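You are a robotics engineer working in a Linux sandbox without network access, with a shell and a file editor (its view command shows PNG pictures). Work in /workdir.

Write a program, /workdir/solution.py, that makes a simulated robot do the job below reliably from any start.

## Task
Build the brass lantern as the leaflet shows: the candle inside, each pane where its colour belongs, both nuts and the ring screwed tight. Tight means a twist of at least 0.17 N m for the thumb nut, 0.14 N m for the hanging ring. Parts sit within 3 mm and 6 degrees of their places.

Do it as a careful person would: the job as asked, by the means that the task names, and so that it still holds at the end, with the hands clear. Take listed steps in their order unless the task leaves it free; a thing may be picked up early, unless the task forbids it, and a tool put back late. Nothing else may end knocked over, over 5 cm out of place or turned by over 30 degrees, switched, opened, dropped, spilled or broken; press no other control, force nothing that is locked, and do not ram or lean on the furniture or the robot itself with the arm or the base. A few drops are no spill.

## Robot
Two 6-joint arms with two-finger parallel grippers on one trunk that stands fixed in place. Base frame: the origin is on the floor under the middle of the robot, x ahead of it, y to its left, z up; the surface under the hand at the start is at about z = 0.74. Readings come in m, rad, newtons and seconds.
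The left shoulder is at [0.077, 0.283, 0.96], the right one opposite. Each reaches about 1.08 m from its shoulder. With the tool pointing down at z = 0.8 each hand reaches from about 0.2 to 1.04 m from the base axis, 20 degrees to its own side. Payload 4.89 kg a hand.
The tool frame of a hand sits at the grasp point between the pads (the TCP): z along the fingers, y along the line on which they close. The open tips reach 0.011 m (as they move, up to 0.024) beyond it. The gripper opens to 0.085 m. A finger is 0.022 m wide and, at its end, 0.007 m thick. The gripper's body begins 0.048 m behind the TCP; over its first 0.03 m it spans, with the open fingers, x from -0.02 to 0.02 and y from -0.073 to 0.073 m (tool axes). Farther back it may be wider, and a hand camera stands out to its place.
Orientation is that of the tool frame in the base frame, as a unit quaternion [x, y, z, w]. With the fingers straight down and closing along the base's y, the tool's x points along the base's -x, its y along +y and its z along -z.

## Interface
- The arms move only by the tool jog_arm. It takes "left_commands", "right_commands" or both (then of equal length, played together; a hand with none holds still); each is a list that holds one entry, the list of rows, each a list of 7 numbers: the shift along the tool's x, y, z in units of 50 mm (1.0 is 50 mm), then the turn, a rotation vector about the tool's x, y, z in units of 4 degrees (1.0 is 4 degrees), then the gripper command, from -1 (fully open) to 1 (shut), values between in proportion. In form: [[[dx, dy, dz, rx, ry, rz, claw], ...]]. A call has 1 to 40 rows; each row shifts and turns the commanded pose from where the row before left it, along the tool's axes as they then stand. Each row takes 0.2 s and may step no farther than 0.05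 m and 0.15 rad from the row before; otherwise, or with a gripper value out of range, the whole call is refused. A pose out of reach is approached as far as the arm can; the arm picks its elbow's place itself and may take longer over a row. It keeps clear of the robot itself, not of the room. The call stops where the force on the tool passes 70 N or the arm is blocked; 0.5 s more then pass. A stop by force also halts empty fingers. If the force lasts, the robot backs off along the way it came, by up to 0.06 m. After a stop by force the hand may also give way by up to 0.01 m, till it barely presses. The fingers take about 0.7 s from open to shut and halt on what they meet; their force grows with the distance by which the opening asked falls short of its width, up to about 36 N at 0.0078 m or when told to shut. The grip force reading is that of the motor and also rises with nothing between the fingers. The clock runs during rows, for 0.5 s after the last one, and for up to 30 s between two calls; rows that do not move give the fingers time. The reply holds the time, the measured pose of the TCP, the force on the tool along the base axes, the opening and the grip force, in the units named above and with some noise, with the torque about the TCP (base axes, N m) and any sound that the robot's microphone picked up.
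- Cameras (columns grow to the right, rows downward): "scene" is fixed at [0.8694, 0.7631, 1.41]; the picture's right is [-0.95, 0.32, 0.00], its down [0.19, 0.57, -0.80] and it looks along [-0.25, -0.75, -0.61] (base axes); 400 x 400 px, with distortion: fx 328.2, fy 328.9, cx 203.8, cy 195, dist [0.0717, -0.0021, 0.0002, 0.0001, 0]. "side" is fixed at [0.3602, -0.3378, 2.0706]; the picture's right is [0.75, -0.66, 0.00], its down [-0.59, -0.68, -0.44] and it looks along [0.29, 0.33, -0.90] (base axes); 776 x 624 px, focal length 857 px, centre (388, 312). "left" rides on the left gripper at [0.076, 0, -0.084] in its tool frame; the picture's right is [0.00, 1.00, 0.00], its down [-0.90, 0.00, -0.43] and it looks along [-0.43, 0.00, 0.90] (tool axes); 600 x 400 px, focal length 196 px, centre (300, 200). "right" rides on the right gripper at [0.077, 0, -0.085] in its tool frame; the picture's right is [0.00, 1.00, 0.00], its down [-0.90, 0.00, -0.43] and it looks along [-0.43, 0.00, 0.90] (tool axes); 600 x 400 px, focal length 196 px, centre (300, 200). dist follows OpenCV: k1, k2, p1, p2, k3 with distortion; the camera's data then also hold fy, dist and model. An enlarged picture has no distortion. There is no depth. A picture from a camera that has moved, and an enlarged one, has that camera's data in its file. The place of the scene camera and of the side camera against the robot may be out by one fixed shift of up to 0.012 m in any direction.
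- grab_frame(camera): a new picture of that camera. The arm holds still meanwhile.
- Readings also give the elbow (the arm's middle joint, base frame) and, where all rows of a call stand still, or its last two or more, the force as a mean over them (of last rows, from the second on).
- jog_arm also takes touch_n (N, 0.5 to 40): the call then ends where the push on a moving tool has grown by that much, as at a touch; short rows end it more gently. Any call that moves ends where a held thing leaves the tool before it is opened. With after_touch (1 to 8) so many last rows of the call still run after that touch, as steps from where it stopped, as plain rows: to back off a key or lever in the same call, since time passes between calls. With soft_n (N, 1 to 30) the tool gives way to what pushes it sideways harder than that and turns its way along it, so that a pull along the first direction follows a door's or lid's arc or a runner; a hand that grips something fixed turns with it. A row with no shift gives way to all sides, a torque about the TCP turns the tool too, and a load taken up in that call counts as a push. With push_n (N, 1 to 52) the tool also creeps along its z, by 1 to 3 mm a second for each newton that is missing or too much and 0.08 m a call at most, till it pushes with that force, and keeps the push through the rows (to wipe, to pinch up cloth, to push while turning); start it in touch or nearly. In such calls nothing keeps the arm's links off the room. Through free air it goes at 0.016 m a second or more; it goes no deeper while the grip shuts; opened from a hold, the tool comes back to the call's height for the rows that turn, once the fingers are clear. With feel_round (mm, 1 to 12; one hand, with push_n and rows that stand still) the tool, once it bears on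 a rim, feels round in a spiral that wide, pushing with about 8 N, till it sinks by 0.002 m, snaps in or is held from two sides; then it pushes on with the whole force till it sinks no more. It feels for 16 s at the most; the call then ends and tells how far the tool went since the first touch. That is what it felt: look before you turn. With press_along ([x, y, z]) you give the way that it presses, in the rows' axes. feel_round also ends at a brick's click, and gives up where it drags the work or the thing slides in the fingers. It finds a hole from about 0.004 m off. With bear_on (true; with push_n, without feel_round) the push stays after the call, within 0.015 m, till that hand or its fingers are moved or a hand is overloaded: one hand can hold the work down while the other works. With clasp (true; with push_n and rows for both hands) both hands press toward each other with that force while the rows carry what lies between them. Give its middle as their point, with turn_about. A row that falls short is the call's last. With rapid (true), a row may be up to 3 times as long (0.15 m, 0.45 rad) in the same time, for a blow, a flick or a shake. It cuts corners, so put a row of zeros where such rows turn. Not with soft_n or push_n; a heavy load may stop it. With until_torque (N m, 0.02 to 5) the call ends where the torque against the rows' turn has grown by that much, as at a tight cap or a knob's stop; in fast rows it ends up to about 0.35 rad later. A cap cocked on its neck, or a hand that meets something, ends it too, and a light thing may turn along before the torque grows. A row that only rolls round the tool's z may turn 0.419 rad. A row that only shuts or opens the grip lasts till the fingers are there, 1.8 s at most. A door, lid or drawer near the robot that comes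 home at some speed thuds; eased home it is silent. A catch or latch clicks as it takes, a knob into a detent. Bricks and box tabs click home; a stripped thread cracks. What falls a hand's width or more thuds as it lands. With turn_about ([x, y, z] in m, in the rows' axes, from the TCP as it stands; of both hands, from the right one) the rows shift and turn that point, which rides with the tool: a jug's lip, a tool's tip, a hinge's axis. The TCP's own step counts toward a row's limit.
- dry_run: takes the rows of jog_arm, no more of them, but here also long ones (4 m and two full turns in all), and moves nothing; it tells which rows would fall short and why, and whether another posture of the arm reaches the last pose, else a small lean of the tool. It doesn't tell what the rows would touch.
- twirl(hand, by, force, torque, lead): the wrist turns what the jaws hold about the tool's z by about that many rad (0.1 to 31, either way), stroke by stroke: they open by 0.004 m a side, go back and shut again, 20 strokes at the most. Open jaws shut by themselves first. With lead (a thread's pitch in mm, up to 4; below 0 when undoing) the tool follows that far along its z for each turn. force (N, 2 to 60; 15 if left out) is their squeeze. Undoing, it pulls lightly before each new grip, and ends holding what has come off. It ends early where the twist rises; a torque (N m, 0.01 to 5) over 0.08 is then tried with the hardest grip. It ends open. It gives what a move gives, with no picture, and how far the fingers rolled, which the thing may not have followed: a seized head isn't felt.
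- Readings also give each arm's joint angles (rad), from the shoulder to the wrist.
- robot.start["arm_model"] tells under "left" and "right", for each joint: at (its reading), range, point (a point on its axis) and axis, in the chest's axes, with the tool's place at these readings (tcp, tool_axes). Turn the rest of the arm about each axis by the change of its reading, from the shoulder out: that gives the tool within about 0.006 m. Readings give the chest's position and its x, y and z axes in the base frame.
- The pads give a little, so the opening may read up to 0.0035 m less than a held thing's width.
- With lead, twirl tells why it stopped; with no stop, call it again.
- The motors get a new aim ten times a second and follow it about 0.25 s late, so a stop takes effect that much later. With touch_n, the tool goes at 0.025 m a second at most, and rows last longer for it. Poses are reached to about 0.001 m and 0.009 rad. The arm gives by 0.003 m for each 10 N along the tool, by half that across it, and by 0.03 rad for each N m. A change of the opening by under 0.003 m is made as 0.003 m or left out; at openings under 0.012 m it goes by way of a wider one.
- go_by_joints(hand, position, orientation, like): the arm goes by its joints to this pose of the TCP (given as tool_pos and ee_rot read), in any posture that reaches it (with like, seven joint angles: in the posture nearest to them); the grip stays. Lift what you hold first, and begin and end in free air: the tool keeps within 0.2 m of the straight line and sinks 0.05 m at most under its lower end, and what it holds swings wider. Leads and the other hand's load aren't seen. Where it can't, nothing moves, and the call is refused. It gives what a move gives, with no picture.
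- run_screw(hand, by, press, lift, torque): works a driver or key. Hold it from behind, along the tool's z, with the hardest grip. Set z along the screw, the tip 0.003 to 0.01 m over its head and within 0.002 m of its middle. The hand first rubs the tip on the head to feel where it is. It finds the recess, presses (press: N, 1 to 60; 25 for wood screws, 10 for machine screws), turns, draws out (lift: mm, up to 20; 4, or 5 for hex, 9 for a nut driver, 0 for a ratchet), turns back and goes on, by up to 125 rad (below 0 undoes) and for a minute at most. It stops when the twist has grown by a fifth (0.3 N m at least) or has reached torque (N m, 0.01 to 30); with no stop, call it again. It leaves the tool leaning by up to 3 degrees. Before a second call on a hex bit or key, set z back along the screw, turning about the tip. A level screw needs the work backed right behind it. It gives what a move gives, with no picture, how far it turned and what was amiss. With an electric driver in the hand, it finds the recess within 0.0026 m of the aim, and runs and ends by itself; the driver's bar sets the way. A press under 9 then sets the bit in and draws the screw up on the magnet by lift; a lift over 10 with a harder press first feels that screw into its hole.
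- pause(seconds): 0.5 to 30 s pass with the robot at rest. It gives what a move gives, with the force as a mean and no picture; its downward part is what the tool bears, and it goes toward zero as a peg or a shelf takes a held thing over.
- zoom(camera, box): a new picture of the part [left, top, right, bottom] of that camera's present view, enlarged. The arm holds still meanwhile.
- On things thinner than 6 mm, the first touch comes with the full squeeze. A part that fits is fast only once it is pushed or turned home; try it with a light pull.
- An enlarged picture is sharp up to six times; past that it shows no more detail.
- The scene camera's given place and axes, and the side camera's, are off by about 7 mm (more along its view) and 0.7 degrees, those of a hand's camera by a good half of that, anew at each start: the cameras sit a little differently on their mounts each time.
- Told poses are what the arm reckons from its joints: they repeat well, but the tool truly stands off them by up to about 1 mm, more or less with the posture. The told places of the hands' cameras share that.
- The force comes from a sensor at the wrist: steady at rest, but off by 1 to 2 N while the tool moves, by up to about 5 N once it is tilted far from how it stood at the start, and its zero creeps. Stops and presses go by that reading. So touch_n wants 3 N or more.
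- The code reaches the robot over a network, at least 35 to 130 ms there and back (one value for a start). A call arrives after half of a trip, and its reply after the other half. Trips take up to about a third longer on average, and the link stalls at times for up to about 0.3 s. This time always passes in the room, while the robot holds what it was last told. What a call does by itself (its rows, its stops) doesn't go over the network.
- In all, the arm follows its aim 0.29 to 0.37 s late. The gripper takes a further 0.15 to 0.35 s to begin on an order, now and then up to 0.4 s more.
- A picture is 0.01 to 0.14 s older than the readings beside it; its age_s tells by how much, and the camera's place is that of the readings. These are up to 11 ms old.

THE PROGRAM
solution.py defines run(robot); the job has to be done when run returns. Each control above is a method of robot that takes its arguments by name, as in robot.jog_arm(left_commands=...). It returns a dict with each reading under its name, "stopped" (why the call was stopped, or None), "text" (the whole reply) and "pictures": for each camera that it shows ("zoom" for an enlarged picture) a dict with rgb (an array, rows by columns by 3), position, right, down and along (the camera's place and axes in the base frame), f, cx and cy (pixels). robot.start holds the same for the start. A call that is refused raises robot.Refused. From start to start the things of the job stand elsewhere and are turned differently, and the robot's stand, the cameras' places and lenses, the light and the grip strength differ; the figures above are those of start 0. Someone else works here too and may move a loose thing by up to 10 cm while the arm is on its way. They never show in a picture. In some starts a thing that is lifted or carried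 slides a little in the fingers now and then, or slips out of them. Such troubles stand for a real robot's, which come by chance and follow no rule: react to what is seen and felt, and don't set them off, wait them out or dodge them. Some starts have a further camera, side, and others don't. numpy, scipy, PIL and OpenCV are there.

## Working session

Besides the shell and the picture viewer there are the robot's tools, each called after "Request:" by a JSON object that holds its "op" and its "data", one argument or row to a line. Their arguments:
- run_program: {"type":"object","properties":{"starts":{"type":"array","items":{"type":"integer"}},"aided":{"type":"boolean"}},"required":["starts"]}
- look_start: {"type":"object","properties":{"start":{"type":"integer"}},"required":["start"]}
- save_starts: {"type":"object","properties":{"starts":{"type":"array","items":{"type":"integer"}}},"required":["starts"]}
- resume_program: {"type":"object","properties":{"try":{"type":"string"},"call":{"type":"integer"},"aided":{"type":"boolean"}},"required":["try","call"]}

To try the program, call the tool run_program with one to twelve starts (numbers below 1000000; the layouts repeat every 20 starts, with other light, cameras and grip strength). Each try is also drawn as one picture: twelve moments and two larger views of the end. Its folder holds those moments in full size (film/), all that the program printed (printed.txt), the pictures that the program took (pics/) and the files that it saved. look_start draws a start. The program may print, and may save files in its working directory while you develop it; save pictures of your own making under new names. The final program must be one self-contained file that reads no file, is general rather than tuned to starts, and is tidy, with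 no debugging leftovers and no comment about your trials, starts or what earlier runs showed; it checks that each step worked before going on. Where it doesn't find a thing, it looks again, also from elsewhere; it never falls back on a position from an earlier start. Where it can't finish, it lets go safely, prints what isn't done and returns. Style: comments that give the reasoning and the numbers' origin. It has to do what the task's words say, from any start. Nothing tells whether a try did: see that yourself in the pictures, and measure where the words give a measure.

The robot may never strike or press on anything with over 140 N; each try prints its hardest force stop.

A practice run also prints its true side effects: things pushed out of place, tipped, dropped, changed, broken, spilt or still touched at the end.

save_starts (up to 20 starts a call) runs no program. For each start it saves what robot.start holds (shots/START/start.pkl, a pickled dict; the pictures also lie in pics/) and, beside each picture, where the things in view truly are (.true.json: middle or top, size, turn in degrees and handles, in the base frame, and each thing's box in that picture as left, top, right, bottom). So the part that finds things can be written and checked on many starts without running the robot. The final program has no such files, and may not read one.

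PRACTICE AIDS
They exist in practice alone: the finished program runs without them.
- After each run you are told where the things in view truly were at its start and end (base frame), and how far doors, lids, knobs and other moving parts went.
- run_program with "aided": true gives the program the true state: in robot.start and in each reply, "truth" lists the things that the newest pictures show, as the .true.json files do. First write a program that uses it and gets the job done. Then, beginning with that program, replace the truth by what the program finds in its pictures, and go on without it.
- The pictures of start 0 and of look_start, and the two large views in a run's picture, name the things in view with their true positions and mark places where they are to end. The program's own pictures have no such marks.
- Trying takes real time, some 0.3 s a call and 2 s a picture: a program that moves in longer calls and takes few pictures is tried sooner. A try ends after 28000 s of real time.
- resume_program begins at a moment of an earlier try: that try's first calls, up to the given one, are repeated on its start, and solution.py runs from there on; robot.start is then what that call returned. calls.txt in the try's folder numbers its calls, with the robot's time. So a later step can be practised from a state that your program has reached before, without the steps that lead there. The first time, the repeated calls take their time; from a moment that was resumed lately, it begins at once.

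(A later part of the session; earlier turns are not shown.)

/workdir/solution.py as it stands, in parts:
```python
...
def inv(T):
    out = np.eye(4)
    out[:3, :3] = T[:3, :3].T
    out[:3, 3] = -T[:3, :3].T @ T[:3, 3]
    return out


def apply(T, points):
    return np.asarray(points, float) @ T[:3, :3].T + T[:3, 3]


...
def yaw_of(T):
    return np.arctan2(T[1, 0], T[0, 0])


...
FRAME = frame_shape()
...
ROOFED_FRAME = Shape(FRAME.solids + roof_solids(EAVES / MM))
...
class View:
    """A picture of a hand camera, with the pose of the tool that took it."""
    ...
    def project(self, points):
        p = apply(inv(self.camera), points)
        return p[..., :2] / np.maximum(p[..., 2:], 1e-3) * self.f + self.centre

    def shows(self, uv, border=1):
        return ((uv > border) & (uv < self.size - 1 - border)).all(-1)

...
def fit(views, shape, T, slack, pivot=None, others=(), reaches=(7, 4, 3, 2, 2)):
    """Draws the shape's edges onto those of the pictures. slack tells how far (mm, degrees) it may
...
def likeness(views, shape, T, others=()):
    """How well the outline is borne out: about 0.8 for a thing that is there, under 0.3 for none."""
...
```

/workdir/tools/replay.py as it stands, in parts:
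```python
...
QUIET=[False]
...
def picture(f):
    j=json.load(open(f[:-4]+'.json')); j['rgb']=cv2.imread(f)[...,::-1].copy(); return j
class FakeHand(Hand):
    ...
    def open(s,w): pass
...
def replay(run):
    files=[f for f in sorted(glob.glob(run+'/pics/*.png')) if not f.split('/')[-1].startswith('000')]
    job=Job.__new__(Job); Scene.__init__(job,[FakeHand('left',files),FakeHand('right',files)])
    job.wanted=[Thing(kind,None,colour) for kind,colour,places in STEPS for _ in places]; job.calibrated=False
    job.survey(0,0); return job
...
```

```bash
cd /workdir; cp solution.py old/final_022.py; export OMP_NUM_THREADS=1; cat > /tmp/t.py <<'EOF'
import sys
sys.argv=['x']; __name__='lib'
exec(open('/workdir/tools/replay.py').read())
QUIET[0]=True
job=replay('/workdir/runs/022_start724'); T=job.lantern.pose; T0=T.copy()
files=[f for f in job.hands[0].files if 'zoom' in f]
for f in files:
    p=picture(f); best=None
    if p['f']>700: continue
    for h in job.hands:
        v=View(p,h)
        if not v.shows(v.project(apply(T,FRAME.middle))): continue
        for shape in (FRAME,ROOFED_FRAME):
            M=fit([v],shape,T,(2,2,0,0,0,3),reaches=(12,7,4,3,2)); q=likeness([v],shape,M)
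            if best is None or q>best[0]: best=(q,M,shape is FRAME)
    if best and best[0]>0.6:
        T=best[1]; d=inv(T0)@T; print(f.split('/')[-1][:3],f'{np.degrees(yaw_of(d)):.1f}' ,'' if best[2] else 'R',end='; ')
EOF
python /tmp/t.py; echo
cat > /tmp/m.py <<'EOF'
import numpy as np
# frame x y yaw | g r b r b g (x y yaw) | candle x y | roof x y yaw | nut nut ring (x y)
D={505:"722 -56 -71 675 -73 109 684 -24 -131 731 -6 169 760 -89 -130 713 -105 170 770 -40 -70 722 -57 722 -57 -71 695 19 748 -132 722 -57",
520:"698 140 60 742 114 -120 698 190 0 741 165 -60 698 90 180 654 115 -60 655 165 -120 697 140 698 139 -120 657 71 738 209 698 139",
543:"805 2 -92 755 3 88 782 46 -152 831 45 148 830 -42 28 778 -41 -32 855 0 88 806 2 805 1 -92 808 82 803 -78 805 1",
567:"696 -1 2 694 50 2 739 26 -58 651 23 62 653 -27 -58 740 -24 62 698 -51 2 696 -1 695 0 -178 616 -4 776 2 695 0",
588:"747 15 23 727 62 -157 777 56 143 697 22 83 716 -25 -37 797 8 -97 767 -31 23 747 15 747 15 23 673 -16 821 46 747 15",
609:"626 160 -87 676 162 93 653 118 -147 649 205 -27 599 203 33 604 115 153 576 157 -87 626 160 626 160 93 630 80 622 240 626 160",
631:"757 108 -130 795 76 -130 766 157 170 804 125 110 747 59 170 709 90 -70 718 140 -130 756 108 757 109 50 705 47 808 169 757 109",
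652:"690 47 -88 741 49 92 664 90 -148 715 92 151 717 4 31 667 3 -28 640 45 91 691 47 690 47 92 693 -33 688 127 690 47",
676:"775 49 -180 776 99 180 819 73 120 819 23 60 733 23 120 731 73 -120 775 -2 -180 775 48 775 48 0 695 48 855 49 775 48",
698:"799 46 177 802 96 -3 844 69 -62 757 73 57 755 23 117 842 18 -122 797 -4 -3 799 46 800 46 -3 720 49 879 42 800 46",
702:"542 103 158 561 149 -22 492 96 -82 511 142 38 591 110 -82 574 63 -142 524 56 158 542 103 543 103 -22 468 133 616 73 543 103",
724:"819 28 -95 868 24 -95 798 74 25 848 69 -35 840 -17 -155 790 -14 145 769 32 -95 818 28 818 28 -96 812 -52 826 108 818 28"}
for s,t in D.items():
    v=np.array(t.split(),float); c,y=v[:2],v[2]
    def off(p,r,a): return min(np.hypot(*(p-c-r*np.array([np.cos(np.radians(y+a+k)),np.sin(np.radians(y+a+k))]))) for k in (0,180))
    w=lambda a:abs((a+90)%180-90)
    P=v[3:21].reshape(6,3); A=[90,30,150,30,150,90]
    d=[off(p[:2],50.25,a) for p,a in zip(P,A)]+[off(v[21:23],0,0),off(v[23:25],0,0),off(v[26:28],80,0),off(v[28:30],80,0),off(v[30:32],0,0)]
    print(s,'worst mm %.1f'%max(d),'worst deg',max([w(p[2]-y-a-90) for p,a in zip(P,A)]+[w(v[25]-y)]))
EOF
python /tmp/m.py
```

```text
062 0.5 R; 063 0.5 ; 070 0.5 ; 086 0.0 ; 087 0.5 ; 097 0.7 ; 114 0.5 ; 115 0.1 ; 125 0.2 ; 140 0.6 ; 141 0.2 ; 146 0.6 ; 147 0.0 ; 156 0.0 ; 172 0.0 ; 173 0.5 ; 177 0.0 ; 178 0.5 ; 187 0.6 ; 203 0.6 ; 204 0.1 ; 212 0.0 ; 229 0.6 ; 233 0.0 ; 234 0.8 ; 243 0.5 ; 273 0.0 R; 288 -0.4 R; 289 0.5 R; 293 -0.0 R; 294 0.4 R; 301 0.7 R; 305 -0.0 R; 352 -5.0 R; 355 -4.3 R; 369 -4.6 R; 370 -5.2 R; 374 -4.7 R; 375 -5.0 R; 381 -5.0 R; 386 -4.6 R; 425 -4.9 R; 428 -5.3 R; 494 -5.3 R; 499 -5.2 R; 506 -5.2 R; 511 -5.3 R; 545 -5.3 R; 549 -4.5 R; 
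505 worst mm 1.2 worst deg 1.0
520 worst mm 1.0 worst deg 0.0
543 worst mm 1.5 worst deg 0.0
567 worst mm 1.4 worst deg 0.0
588 worst mm 0.9 worst deg 0.0
609 worst mm 0.9 worst deg 0.0
631 worst mm 1.4 worst deg 0.0
652 worst mm 1.5 worst deg 1.0
676 worst mm 1.8 worst deg 0.0
698 worst mm 1.5 worst deg 1.0
702 worst mm 1.1 worst deg 0.0
724 worst mm 1.1 worst deg 1.0
```

```bash
cd /workdir; F=""; for s in 520 543 567 609 631 724; do F="$F $(ls runs/022_start$s/pics/*zoom.png | tail -2 | head -1)"; done; python tools/m.py v/a.png 3 0.8 $F
```

```text
(no output)
```

View /workdir/v/a.png

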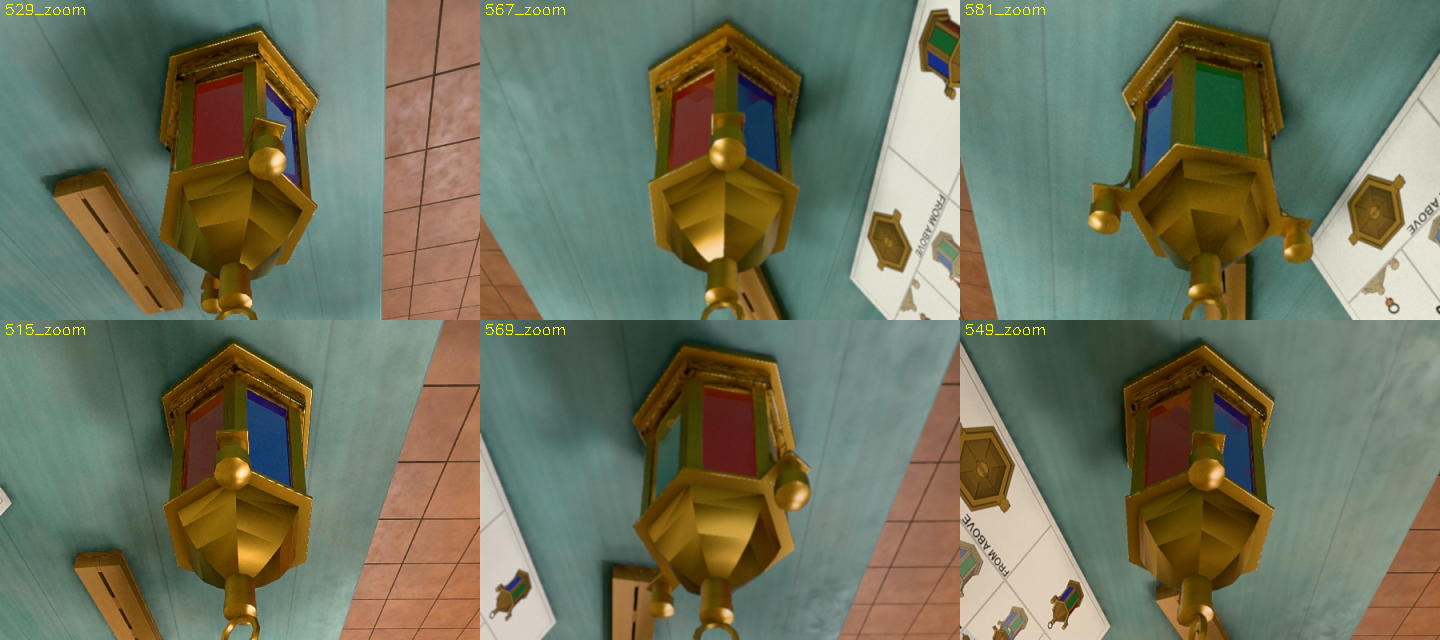

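Request:
{"op": "run_program", "data": {
  "starts": [48213,90417,130266,277750,351934,408881,512359,633115,704128,818472,900003,967798]
}}

```text
start 48213: the program ran to its end; ended at 1029 s after 514 calls; force stops 0; side effects: none; picture: runs/023_start48213/film.png
truly, at the start (base frame, m): lantern frame middle [0.61, 0.029, 0.814], turned 18.0 degrees; green pane middle [0.634, 0.333, 0.802], turned -91.0 degrees; red pane middle [0.633, 0.258, 0.802], turned -91.0 degrees; blue pane middle [0.632, 0.183, 0.802], turned -91.0 degrees; red pane middle [0.708, -0.149, 0.802], turned -87.0 degrees; blue pane middle [0.712, -0.224, 0.802], turned -87.0 degrees; green pane middle [0.716, -0.299, 0.802], turned -87.0 degrees; pillar candle middle [0.538, 0.22, 0.776], turned 96.0 degrees; lantern roof middle [0.506, -0.388, 0.781], turned 37.0 degrees; thumb nut middle [0.503, 0.294, 0.755], turned -167.0 degrees; thumb nut middle [0.807, 0.267, 0.755], turned 87.0 degrees; hanging ring middle [0.446, -0.003, 0.748], turned 37.0 degrees; pane rack middle [0.712, -0.224, 0.753], turned -87.0 degrees; pane rack middle [0.633, 0.258, 0.753], turned -91.0 degrees; leaflet middle [0.9, -0.038, 0.873], turned -80.0 degrees
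truly, at the end (base frame, m): lantern frame middle [0.611, 0.028, 0.814], turned 18.0 degrees; green pane middle [0.596, 0.075, 0.818], turned -162.0 degrees; red pane middle [0.644, 0.065, 0.818], turned -42.0 degrees; blue pane middle [0.562, 0.038, 0.818], turned -102.0 degrees; red pane middle [0.577, -0.01, 0.818], turned 138.0 degrees; blue pane middle [0.66, 0.017, 0.818], turned -102.0 degrees; green pane middle [0.627, -0.02, 0.818], turned 18.0 degrees; pillar candle middle [0.611, 0.028, 0.8], turned 70.0 degrees; lantern roof middle [0.611, 0.028, 0.915], turned 18.0 degrees; thumb nut middle [0.687, 0.053, 0.892], turned 177.0 degrees; thumb nut middle [0.535, 0.002, 0.892], turned 74.0 degrees; hanging ring middle [0.611, 0.028, 0.972], turned -40.0 degrees; pane rack middle [0.632, 0.258, 0.753], turned -91.0 degrees
Looking again, because no hand can get at the green pane.
The nut took 0.22 N m (0.17 is asked).
The nut took 0.22 N m (0.17 is asked).
The ring took 0.25 N m (0.14 is asked).
The lantern is built.

start 90417: the program ran to its end; ended at 1088 s after 505 calls; force stops 0; side effects: none; picture: runs/023_start90417/film.png
truly, at the start (base frame, m): lantern frame middle [0.706, 0.015, 0.814], turned 120.0 degrees; green pane middle [0.778, 0.329, 0.802], turned -122.0 degrees; red pane middle [0.738, 0.265, 0.802], turned -122.0 degrees; blue pane middle [0.698, 0.202, 0.802], turned -122.0 degrees; red pane middle [0.815, -0.204, 0.802], turned -101.0 degrees; blue pane middle [0.8, -0.277, 0.802], turned -101.0 degrees; green pane middle [0.786, -0.351, 0.802], turned -101.0 degrees; pillar candle middle [0.884, 0.167, 0.776], turned 105.0 degrees; lantern roof middle [0.623, -0.396, 0.781], turned -24.0 degrees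; thumb nut middle [0.567, -0.018, 0.755], turned -36.0 degrees; thumb nut middle [0.884, 0.062, 0.755], turned -149.0 degrees; hanging ring middle [0.896, -0.005, 0.748], turned -177.0 degrees; pane rack middle [0.738, 0.265, 0.753], turned -122.0 degrees; pane rack middle [0.8, -0.277, 0.753], turned -101.0 degrees
truly, at the end (base frame, m): lantern frame middle [0.707, 0.015, 0.814], turned 120.0 degrees; green pane middle [0.751, 0.041, 0.818], turned 120.0 degrees; red pane middle [0.664, 0.041, 0.818], turned -120.0 degrees; blue pane middle [0.708, 0.066, 0.818], turned 180.0 degrees; red pane middle [0.75, -0.01, 0.818], turned -120.0 degrees; blue pane middle [0.708, -0.035, 0.818], turned 180.0 degrees; green pane middle [0.663, -0.009, 0.818], turned 120.0 degrees; pillar candle middle [0.707, 0.015, 0.8], turned 119.0 degrees; lantern roof middle [0.707, 0.015, 0.915], turned -60.0 degrees; thumb nut middle [0.747, -0.054, 0.892], turned -134.0 degrees; thumb nut middle [0.667, 0.085, 0.892], turned 143.0 degrees; hanging ring middle [0.707, 0.015, 0.972], turned 60.0 degrees
Looking again, because the nut is not where it was.
The nut took 0.36 N m (0.17 is asked).
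The nut took 0.39 N m (0.17 is asked).
The ring took 0.24 N m (0.14 is asked).
The lantern is built.

start 130266: the program ran to its end; ended at 1005 s after 462 calls; force stops 0; side effects: none; picture: runs/023_start130266/film.png
truly, at the start (base frame, m): lantern frame middle [0.641, -0.008, 0.814], turned 99.0 degrees; green pane middle [0.63, 0.294, 0.802], turned -68.0 degrees; red pane middle [0.658, 0.225, 0.802], turned -68.0 degrees; blue pane middle [0.687, 0.155, 0.802], turned -68.0 degrees; red pane middle [0.73, -0.192, 0.802], turned -95.0 degrees; blue pane middle [0.723, -0.267, 0.802], turned -95.0 degrees; green pane middle [0.716, -0.341, 0.802], turned -95.0 degrees; pillar candle middle [0.481, 0.182, 0.776], turned 6.0 degrees; lantern roof middle [0.56, -0.354, 0.781], turned 95.0 degrees; thumb nut middle [0.598, 0.418, 0.755], turned 159.0 degrees; thumb nut middle [0.5, 0.028, 0.755], turned -107.0 degrees; hanging ring middle [0.524, -0.142, 0.748], turned -99.0 degrees; pane rack middle [0.658, 0.225, 0.753], turned -68.0 degrees; pane rack middle [0.723, -0.267, 0.753], turned -95.0 degrees; leaflet middle [0.915, -0.069, 0.873], turned -79.0 degrees
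truly, at the end (base frame, m): lantern frame middle [0.641, -0.008, 0.814], turned 98.0 degrees; green pane middle [0.691, -0.002, 0.818], turned -82.0 degrees; red pane middle [0.61, 0.032, 0.818], turned 38.0 degrees; blue pane middle [0.66, 0.038, 0.818], turned -22.0 degrees; red pane middle [0.672, -0.048, 0.818], turned -143.0 degrees; blue pane middle [0.622, -0.055, 0.818], turned 157.0 degrees; green pane middle [0.591, -0.015, 0.818], turned -83.0 degrees; pillar candle middle [0.641, -0.008, 0.8], turned -1.0 degrees; lantern roof middle [0.641, -0.008, 0.915], turned 97.0 degrees; thumb nut middle [0.631, 0.071, 0.892], turned 53.0 degrees; thumb nut middle [0.651, -0.088, 0.892], turned -75.0 degrees; hanging ring middle [0.641, -0.008, 0.972], turned -139.0 degrees
The nut took 0.30 N m (0.17 is asked).
The nut took 0.33 N m (0.17 is asked).
The ring took 0.26 N m (0.14 is asked).
The lantern is built.

start 277750: the program ran to its end; ended at 1031 s after 496 calls; force stops 0; side effects: none; picture: runs/023_start277750/film.png
truly, at the start (base frame, m): lantern frame middle [0.798, 0.062, 0.814], turned 8.0 degrees; green pane middle [0.733, 0.351, 0.802], turned -82.0 degrees; red pane middle [0.744, 0.277, 0.802], turned -82.0 degrees; blue pane middle [0.754, 0.203, 0.802], turned -82.0 degrees; red pane middle [0.86, -0.124, 0.802], turned -101.0 degrees; blue pane middle [0.845, -0.197, 0.802], turned -101.0 degrees; green pane middle [0.831, -0.271, 0.802], turned -101.0 degrees; pillar candle middle [0.601, -0.019, 0.776], turned -1.0 degrees; lantern roof middle [0.613, -0.334, 0.781], turned 97.0 degrees; thumb nut middle [0.66, -0.08, 0.755], turned 164.0 degrees; thumb nut middle [0.56, 0.135, 0.755], turned 137.0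 degrees; hanging ring middle [0.734, -0.081, 0.748], turned -157.0 degrees; pane rack middle [0.744, 0.277, 0.753], turned -82.0 degrees; pane rack middle [0.845, -0.197, 0.753], turned -101.0 degrees
truly, at the end (base frame, m): lantern frame middle [0.798, 0.063, 0.814], turned 8.0 degrees; green pane middle [0.791, 0.112, 0.818], turned 8.0 degrees; red pane middle [0.836, 0.094, 0.818], turned -52.0 degrees; blue pane middle [0.845, 0.044, 0.818], turned 68.0 degrees; red pane middle [0.758, 0.032, 0.818], turned 128.0 degrees; blue pane middle [0.751, 0.081, 0.818], turned -112.0 degrees; green pane middle [0.805, 0.013, 0.818], turned -172.0 degrees; pillar candle middle [0.798, 0.062, 0.8], turned 37.0 degrees; lantern roof middle [0.797, 0.063, 0.915], turned -172.0 degrees; thumb nut middle [0.719, 0.051, 0.892], turned 150.0 degrees; thumb nut middle [0.877, 0.074, 0.892], turned 109.0 degrees; hanging ring middle [0.797, 0.063, 0.972], turned 133.0 degrees
Looking again, because the nut slipped out of the left hand.
The nut took 0.41 N m (0.17 is asked).
The nut took 0.40 N m (0.17 is asked).
The ring took 0.25 N m (0.14 is asked).
The lantern is built.

start 351934: the program ran to its end; ended at 1008 s after 500 calls; force stops 0; side effects: none; picture: runs/023_start351934/film.png
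truly, at the start (base frame, m): lantern frame middle [0.514, 0.117, 0.814], turned -171.0 degrees; green pane middle [0.716, 0.39, 0.802], turned -74.0 degrees; red pane middle [0.738, 0.318, 0.802], turned -74.0 degrees; blue pane middle [0.759, 0.246, 0.802], turned -74.0 degrees; red pane middle [0.724, -0.023, 0.802], turned -78.0 degrees; blue pane middle [0.74, -0.097, 0.802], turned -78.0 degrees; green pane middle [0.756, -0.17, 0.802], turned -78.0 degrees; pillar candle middle [0.632, 0.239, 0.776], turned 122.0 degrees; lantern roof middle [0.685, -0.394, 0.781], turned 56.0 degrees; thumb nut middle [0.562, 0.237, 0.755], turned -98.0 degrees; thumb nut middle [0.604, 0.302, 0.755], turned -3.0 degrees; hanging ring middle [0.546, -0.026, 0.748], turned -97.0 degrees; pane rack middle [0.738, 0.318, 0.753], turned -74.0 degrees; pane rack middle [0.74, -0.097, 0.753], turned -78.0 degrees
truly, at the end (base frame, m): lantern frame middle [0.513, 0.117, 0.814], turned -171.0 degrees; green pane middle [0.505, 0.166, 0.818], turned 10.0 degrees; red pane middle [0.474, 0.086, 0.818], turned -50.0 degrees; blue pane middle [0.466, 0.135, 0.818], turned 69.0 degrees; red pane middle [0.552, 0.15, 0.818], turned -51.0 degrees; blue pane middle [0.56, 0.099, 0.818], turned -111.0 degrees; green pane middle [0.521, 0.068, 0.818], turned 9.0 degrees; pillar candle middle [0.513, 0.117, 0.8], turned 132.0 degrees; lantern roof middle [0.513, 0.117, 0.915], turned -171.0 degrees; thumb nut middle [0.592, 0.13, 0.892], turned -124.0 degrees; thumb nut middle [0.434, 0.104, 0.892], turned -31.0 degrees; hanging ring middle [0.513, 0.117, 0.972], turned 130.0 degrees
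Looking again, because the green pane slipped out of the right hand.
The nut took 0.31 N m (0.17 is asked).
The nut took 0.30 N m (0.17 is asked).
The ring took 0.22 N m (0.14 is asked).
The lantern is built.

start 408881: the program ran to its end; ended at 1050 s after 505 calls; force stops 0; side effects: none; picture: runs/023_start408881/film.png
truly, at the start (base frame, m): lantern frame middle [0.689, 0.058, 0.814], turned 4.0 degrees; green pane middle [0.754, 0.342, 0.802], turned -69.0 degrees; red pane middle [0.781, 0.272, 0.802], turned -69.0 degrees; blue pane middle [0.808, 0.202, 0.802], turned -69.0 degrees; red pane middle [0.783, -0.107, 0.802], turned -73.0 degrees; blue pane middle [0.805, -0.178, 0.802], turned -73.0 degrees; green pane middle [0.827, -0.25, 0.802], turned -73.0 degrees; pillar candle middle [0.538, 0.215, 0.776], turned 173.0 degrees; lantern roof middle [0.632, -0.198, 0.781], turned 179.0 degrees; thumb nut middle [0.609, 0.207, 0.755], turned 0.0 degrees; thumb nut middle [0.655, 0.407, 0.755], turned -156.0 degrees; hanging ring middle [0.639, -0.097, 0.748], turned 99.0 degrees; pane rack middle [0.781, 0.272, 0.753], turned -69.0 degrees; pane rack middle [0.805, -0.178, 0.753], turned -73.0 degrees
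truly, at the end (base frame, m): lantern frame middle [0.69, 0.058, 0.814], turned 4.0 degrees; green pane middle [0.686, 0.108, 0.818], turned 4.0 degrees; red pane middle [0.732, 0.087, 0.818], turned -56.0 degrees; blue pane middle [0.645, 0.081, 0.818], turned 64.0 degrees; red pane middle [0.649, 0.03, 0.818], turned -56.0 degrees; blue pane middle [0.736, 0.036, 0.818], turned 64.0 degrees; green pane middle [0.693, 0.008, 0.818], turned 4.0 degrees; pillar candle middle [0.689, 0.058, 0.8], turned -168.0 degrees; lantern roof middle [0.69, 0.058, 0.915], turned -176.0 degrees; thumb nut middle [0.77, 0.063, 0.892], turned -19.0 degrees; thumb nut middle [0.61, 0.053, 0.892], turned 158.0 degrees; hanging ring middle [0.69, 0.058, 0.972], turned 125.0 degrees
Looking again, because the roof is not where it was.
The nut took 0.32 N m (0.17 is asked).
The nut took 0.37 N m (0.17 is asked).
The ring took 0.23 N m (0.14 is asked).
The lantern is built.

start 512359: the program ran to its end; ended at 1083 s after 578 calls; force stops 0; side effects: none; picture: runs/023_start512359/film.png
truly, at the start (base frame, m): lantern frame middle [0.553, 0.074, 0.814], turned 175.0 degrees; green pane middle [0.646, 0.385, 0.802], turned -68.0 degrees; red pane middle [0.674, 0.315, 0.802], turned -68.0 degrees; blue pane middle [0.701, 0.245, 0.802], turned -68.0 degrees; red pane middle [0.675, -0.164, 0.802], turned -108.0 degrees; blue pane middle [0.651, -0.235, 0.802], turned -108.0 degrees; green pane middle [0.628, -0.306, 0.802], turned -108.0 degrees; pillar candle middle [0.51, 0.235, 0.776], turned -86.0 degrees; lantern roof middle [0.47, -0.205, 0.781], turned 173.0 degrees; thumb nut middle [0.526, 0.426, 0.755], turned 34.0 degrees; thumb nut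 middle [0.457, 0.189, 0.755], turned 111.0 degrees; hanging ring middle [0.459, -0.085, 0.748], turned -89.0 degrees; pane rack middle [0.651, -0.235, 0.753], turned -108.0 degrees; pane rack middle [0.674, 0.315, 0.753], turned -68.0 degrees; leaflet middle [0.918, 0.112, 0.873], turned -94.0 degrees
truly, at the end (base frame, m): lantern frame middle [0.553, 0.074, 0.814], turned 175.0 degrees; green pane middle [0.598, 0.095, 0.818], turned -65.0 degrees; red pane middle [0.512, 0.103, 0.818], turned 55.0 degrees; blue pane middle [0.558, 0.124, 0.818], turned -5.0 degrees; red pane middle [0.594, 0.044, 0.818], turned -125.0 degrees; blue pane middle [0.548, 0.023, 0.818], turned 175.0 degrees; green pane middle [0.508, 0.052, 0.818], turned -66.0 degrees; pillar candle middle [0.553, 0.073, 0.8], turned -60.0 degrees; lantern roof middle [0.552, 0.074, 0.915], turned 114.0 degrees; thumb nut middle [0.525, 0.424, 0.755], turned 42.0 degrees; thumb nut middle [0.457, 0.189, 0.755], turned 111.0 degrees; hanging ring middle [0.459, -0.085, 0.748], turned -89.0 degrees; pane rack middle [0.674, 0.315, 0.753], turned -68.0 degrees
Looking again, because the nut does not go in.
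Looking again, because the nut does not go in.
Looking again, because the nut does not go in.
Looking again, because the nut does not go in.
Looking again, because the nut does not go in.
Giving up, because the nut does not go in.
Not done: put in the nut; put in the nut; put in the ring.

start 633115: the program ran to its end; ended at 984 s after 465 calls; force stops 0; side effects: none; picture: runs/023_start633115/film.png
truly, at the start (base frame, m): lantern frame middle [0.593, 0.124, 0.814], turned -85.0 degrees; green pane middle [0.739, 0.393, 0.802], turned -94.0 degrees; red pane middle [0.734, 0.319, 0.802], turned -94.0 degrees; blue pane middle [0.728, 0.244, 0.802], turned -94.0 degrees; red pane middle [0.734, -0.075, 0.802], turned -78.0 degrees; blue pane middle [0.749, -0.149, 0.802], turned -78.0 degrees; green pane middle [0.765, -0.222, 0.802], turned -78.0 degrees; pillar candle middle [0.767, 0.069, 0.776], turned 164.0 degrees; lantern roof middle [0.561, -0.276, 0.781], turned 173.0 degrees; thumb nut middle [0.611, 0.305, 0.755], turned 51.0 degrees; thumb nut middle [0.595, 0.252, 0.755], turned 99.0 degrees; hanging ring middle [0.587, -0.041, 0.748], turned -43.0 degrees; pane rack middle [0.749, -0.149, 0.753], turned -78.0 degrees; pane rack middle [0.734, 0.319, 0.753], turned -94.0 degrees
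truly, at the end (base frame, m): lantern frame middle [0.592, 0.124, 0.814], turned -87.0 degrees; green pane middle [0.643, 0.127, 0.818], turned 93.0 degrees; red pane middle [0.619, 0.082, 0.818], turned -147.0 degrees; blue pane middle [0.615, 0.169, 0.818], turned 153.0 degrees; red pane middle [0.565, 0.166, 0.818], turned 33.0 degrees; blue pane middle [0.57, 0.079, 0.818], turned -26.0 degrees; green pane middle [0.542, 0.121, 0.818], turned 94.0 degrees; pillar candle middle [0.592, 0.124, 0.8], turned 152.0 degrees; lantern roof middle [0.592, 0.124, 0.915], turned -87.0 degrees; thumb nut middle [0.597, 0.044, 0.892], turned -75.0 degrees; thumb nut middle [0.587, 0.204, 0.892], turned 110.0 degrees; hanging ring middle [0.592, 0.124, 0.972], turned 34.0 degrees
The nut took 0.41 N m (0.17 is asked).
The nut took 0.38 N m (0.17 is asked).
The ring took 0.73 N m (0.14 is asked).
The lantern is built.

start 704128: the program ran to its end; ended at 1067 s after 501 calls; force stops 0; side effects: none; picture: runs/023_start704128/film.png
truly, at the start (base frame, m): lantern frame middle [0.747, 0.015, 0.814], turned 23.0 degrees; green pane middle [0.92, 0.345, 0.802], turned -111.0 degrees; red pane middle [0.894, 0.275, 0.802], turned -111.0 degrees; blue pane middle [0.867, 0.204, 0.802], turned -111.0 degrees; red pane middle [0.914, -0.071, 0.802], turned -83.0 degrees; blue pane middle [0.923, -0.145, 0.802], turned -83.0 degrees; green pane middle [0.933, -0.22, 0.802], turned -83.0 degrees; pillar candle middle [0.79, 0.15, 0.776], turned 98.0 degrees; lantern roof middle [0.738, -0.245, 0.781], turned -68.0 degrees; thumb nut middle [0.682, 0.222, 0.755], turned -119.0 degrees; thumb nut middle [0.616, 0.23, 0.755], turned 145.0 degrees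; hanging ring middle [0.894, 0.005, 0.748], turned -1.0 degrees; pane rack middle [0.923, -0.145, 0.753], turned -83.0 degrees; pane rack middle [0.894, 0.275, 0.753], turned -111.0 degrees
truly, at the end (base frame, m): lantern frame middle [0.746, 0.015, 0.814], turned 23.0 degrees; green pane middle [0.727, 0.062, 0.818], turned -157.0 degrees; red pane middle [0.777, 0.056, 0.818], turned 143.0 degrees; blue pane middle [0.696, 0.021, 0.818], turned 83.0 degrees; red pane middle [0.715, -0.025, 0.818], turned -37.0 degrees; blue pane middle [0.796, 0.009, 0.818], turned -97.0 degrees; green pane middle [0.766, -0.03, 0.818], turned 23.0 degrees; pillar candle middle [0.747, 0.015, 0.8], turned 46.0 degrees; lantern roof middle [0.746, 0.015, 0.915], turned 23.0 degrees; thumb nut middle [0.673, -0.016, 0.892], turned -128.0 degrees; thumb nut middle [0.82, 0.047, 0.892], turned 135.0 degrees; hanging ring middle [0.746, 0.015, 0.972], turned 143.0 degrees
The nut took 0.24 N m (0.17 is asked).
The nut took 0.27 N m (0.17 is asked).
The ring took 0.24 N m (0.14 is asked).
The lantern is built.

start 818472: the program ran to its end; ended at 1011 s after 485 calls; force stops 0; side effects: none; picture: runs/023_start818472/film.png
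truly, at the start (base frame, m): lantern frame middle [0.691, 0.047, 0.814], turned -88.0 degrees; green pane middle [0.793, 0.399, 0.802], turned -99.0 degrees; red pane middle [0.782, 0.325, 0.802], turned -99.0 degrees; blue pane middle [0.77, 0.251, 0.802], turned -99.0 degrees; red pane middle [0.693, -0.187, 0.802], turned -79.0 degrees; blue pane middle [0.707, -0.261, 0.802], turned -79.0 degrees; green pane middle [0.721, -0.335, 0.802], turned -79.0 degrees; pillar candle middle [0.568, 0.022, 0.776], turned 98.0 degrees; lantern roof middle [0.565, -0.214, 0.781], turned 94.0 degrees; thumb nut middle [0.68, 0.331, 0.755], turned -100.0 degrees; thumb nut middle [0.572, 0.144, 0.755], turned 101.0 degrees; hanging ring middle [0.738, -0.096, 0.748], turned 114.0 degrees; pane rack middle [0.782, 0.325, 0.753], turned -99.0 degrees; pane rack middle [0.707, -0.261, 0.753], turned -79.0 degrees
truly, at the end (base frame, m): lantern frame middle [0.69, 0.048, 0.814], turned -88.0 degrees; green pane middle [0.74, 0.05, 0.818], turned 92.0 degrees; red pane middle [0.664, 0.091, 0.818], turned -148.0 degrees; blue pane middle [0.714, 0.093, 0.818], turned 152.0 degrees; red pane middle [0.716, 0.006, 0.818], turned 32.0 degrees; blue pane middle [0.667, 0.004, 0.818], turned -28.0 degrees; green pane middle [0.64, 0.046, 0.818], turned 92.0 degrees; pillar candle middle [0.69, 0.049, 0.8], turned 26.0 degrees; lantern roof middle [0.69, 0.049, 0.915], turned 92.0 degrees; thumb nut middle [0.693, -0.032, 0.892], turned 170.0 degrees; thumb nut middle [0.688, 0.128, 0.892], turned 18.0 degrees; hanging ring middle [0.69, 0.049, 0.972], turned -144.0 degrees
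The nut took 0.33 N m (0.17 is asked).
The nut took 0.28 N m (0.17 is asked).
The ring took 0.24 N m (0.14 is asked).
The lantern is built.

start 900003: the program ran to its end; ended at 1038 s after 469 calls; force stops 0; side effects: none; picture: runs/023_start900003/film.png
truly, at the start (base frame, m): lantern frame middle [0.805, 0.003, 0.814], turned -91.0 degrees; green pane middle [0.759, 0.38, 0.802], turned -102.0 degrees; red pane middle [0.743, 0.307, 0.802], turned -102.0 degrees; blue pane middle [0.727, 0.233, 0.802], turned -102.0 degrees; red pane middle [0.818, -0.195, 0.802], turned -68.0 degrees; blue pane middle [0.846, -0.265, 0.802], turned -68.0 degrees; green pane middle [0.874, -0.335, 0.802], turned -68.0 degrees; pillar candle middle [0.615, 0.066, 0.776], turned -38.0 degrees; lantern roof middle [0.664, -0.298, 0.781], turned -119.0 degrees; thumb nut middle [0.85, 0.148, 0.755], turned -96.0 degrees; thumb nut middle [0.617, 0.151, 0.755], turned 112.0 degrees; hanging ring middle [0.626, -0.05, 0.748], turned 13.0 degrees; pane rack middle [0.743, 0.307, 0.753], turned -102.0 degrees; pane rack middle [0.846, -0.265, 0.753], turned -68.0 degrees
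truly, at the end (base frame, m): lantern frame middle [0.805, 0.002, 0.814], turned -91.0 degrees; green pane middle [0.755, 0.003, 0.818], turned 89.0 degrees; red pane middle [0.781, 0.046, 0.818], turned -151.0 degrees; blue pane middle [0.831, 0.045, 0.818], turned 149.0 degrees; red pane middle [0.829, -0.042, 0.818], turned 29.0 degrees; blue pane middle [0.779, -0.041, 0.818], turned -31.0 degrees; green pane middle [0.855, 0.0, 0.818], turned 89.0 degrees; pillar candle middle [0.805, 0.002, 0.8], turned -54.0 degrees; lantern roof middle [0.804, 0.001, 0.915], turned -91.0 degrees; thumb nut middle [0.807, 0.082, 0.892], turned 164.0 degrees; thumb nut middle [0.803, -0.078, 0.892], turned 134.0 degrees; hanging ring middle [0.804, 0.001, 0.972], turned 15.0 degrees
The nut took 0.31 N m (0.17 is asked).
The nut took 0.39 N m (0.17 is asked).
The ring took 0.24 N m (0.14 is asked).
The lantern is built.

start 967798: the program ran to its end; ended at 1139 s after 597 calls; force stops 0; side effects: none; picture: runs/023_start967798/film.png
truly, at the start (base frame, m): lantern frame middle [0.798, 0.045, 0.814], turned 178.0 degrees; green pane middle [0.829, 0.338, 0.802], turned -80.0 degrees; red pane middle [0.842, 0.264, 0.802], turned -80.0 degrees; blue pane middle [0.855, 0.191, 0.802], turned -80.0 degrees; red pane middle [0.824, -0.15, 0.802], turned -88.0 degrees; blue pane middle [0.828, -0.225, 0.802], turned -88.0 degrees; green pane middle [0.831, -0.3, 0.802], turned -88.0 degrees; pillar candle middle [0.722, 0.275, 0.776], turned -7.0 degrees; lantern roof middle [0.635, -0.216, 0.781], turned 41.0 degrees; thumb nut middle [0.696, 0.221, 0.755], turned 54.0 degrees; thumb nut middle [0.583, 0.432, 0.755], turned -8.0 degrees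; hanging ring middle [0.642, -0.016, 0.748], turned 125.0 degrees; pane rack middle [0.842, 0.264, 0.753], turned -80.0 degrees; pane rack middle [0.828, -0.225, 0.753], turned -88.0 degrees
truly, at the end (base frame, m): lantern frame middle [0.801, 0.045, 0.814], turned 176.0 degrees; green pane middle [0.805, 0.095, 0.818], turned -4.0 degrees; red pane middle [0.847, 0.066, 0.818], turned -65.0 degrees; blue pane middle [0.76, 0.073, 0.818], turned 56.0 degrees; red pane middle [0.756, 0.023, 0.818], turned 116.0 degrees; blue pane middle [0.843, 0.016, 0.818], turned -124.0 degrees; green pane middle [0.798, -0.005, 0.818], turned -4.0 degrees; pillar candle middle [0.801, 0.044, 0.8], turned -12.0 degrees; lantern roof middle [0.801, 0.044, 0.915], turned -4.0 degrees; thumb nut middle [0.721, 0.051, 0.892], turned 12.0 degrees; thumb nut middle [0.881, 0.039, 0.894], turned 76.0 degrees; hanging ring middle [0.801, 0.044, 0.972], turned 115.0 degrees
Looking again, because the roof slipped out of the right hand.
Looking again, because the nut is tight but not seen down on its seat.
The nut took 0.36 N m (0.17 is asked).
The nut took 0.16 N m (0.17 is asked).
The ring took 0.25 N m (0.14 is asked).
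Not done: screw the nut tight.
```

```bash
cd /workdir; ls; wc -l src/* solution.py; cat runs/023_start512359/printed.txt; echo ------; cat runs/023_start967798/printed.txt; echo -----; cat runs/023_start48213/printed.txt
```

```text
__pycache__
old
pics
runs
shots
solution.py
src
start0
tools
v
   186 src/a_geom.py
   175 src/b_parts.py
   189 src/c_vision.py
   231 src/d_hand.py
   237 src/e_survey.py
   181 src/f_plan.py
   522 src/g_job.py
    27 src/y_exp.py
    63 src/z_dev.py
  1698 solution.py
  3509 total
Looking again, because the nut does not go in.
Looking again, because the nut does not go in.
Looking again, because the nut does not go in.
Looking again, because the nut does not go in.
Looking again, because the nut does not go in.
Giving up, because the nut does not go in.
Not done: put in the nut; put in the nut; put in the ring.
------
Looking again, because the roof slipped out of the right hand.
Looking again, because the nut is tight but not seen down on its seat.
The nut took 0.36 N m (0.17 is asked).
The nut took 0.16 N m (0.17 is asked).
The ring took 0.25 N m (0.14 is asked).
Not done: screw the nut tight.
-----
Looking again, because no hand can get at the green pane.
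The nut took 0.22 N m (0.17 is asked).
The nut took 0.22 N m (0.17 is asked).
The ring took 0.25 N m (0.14 is asked).
The lantern is built.
```

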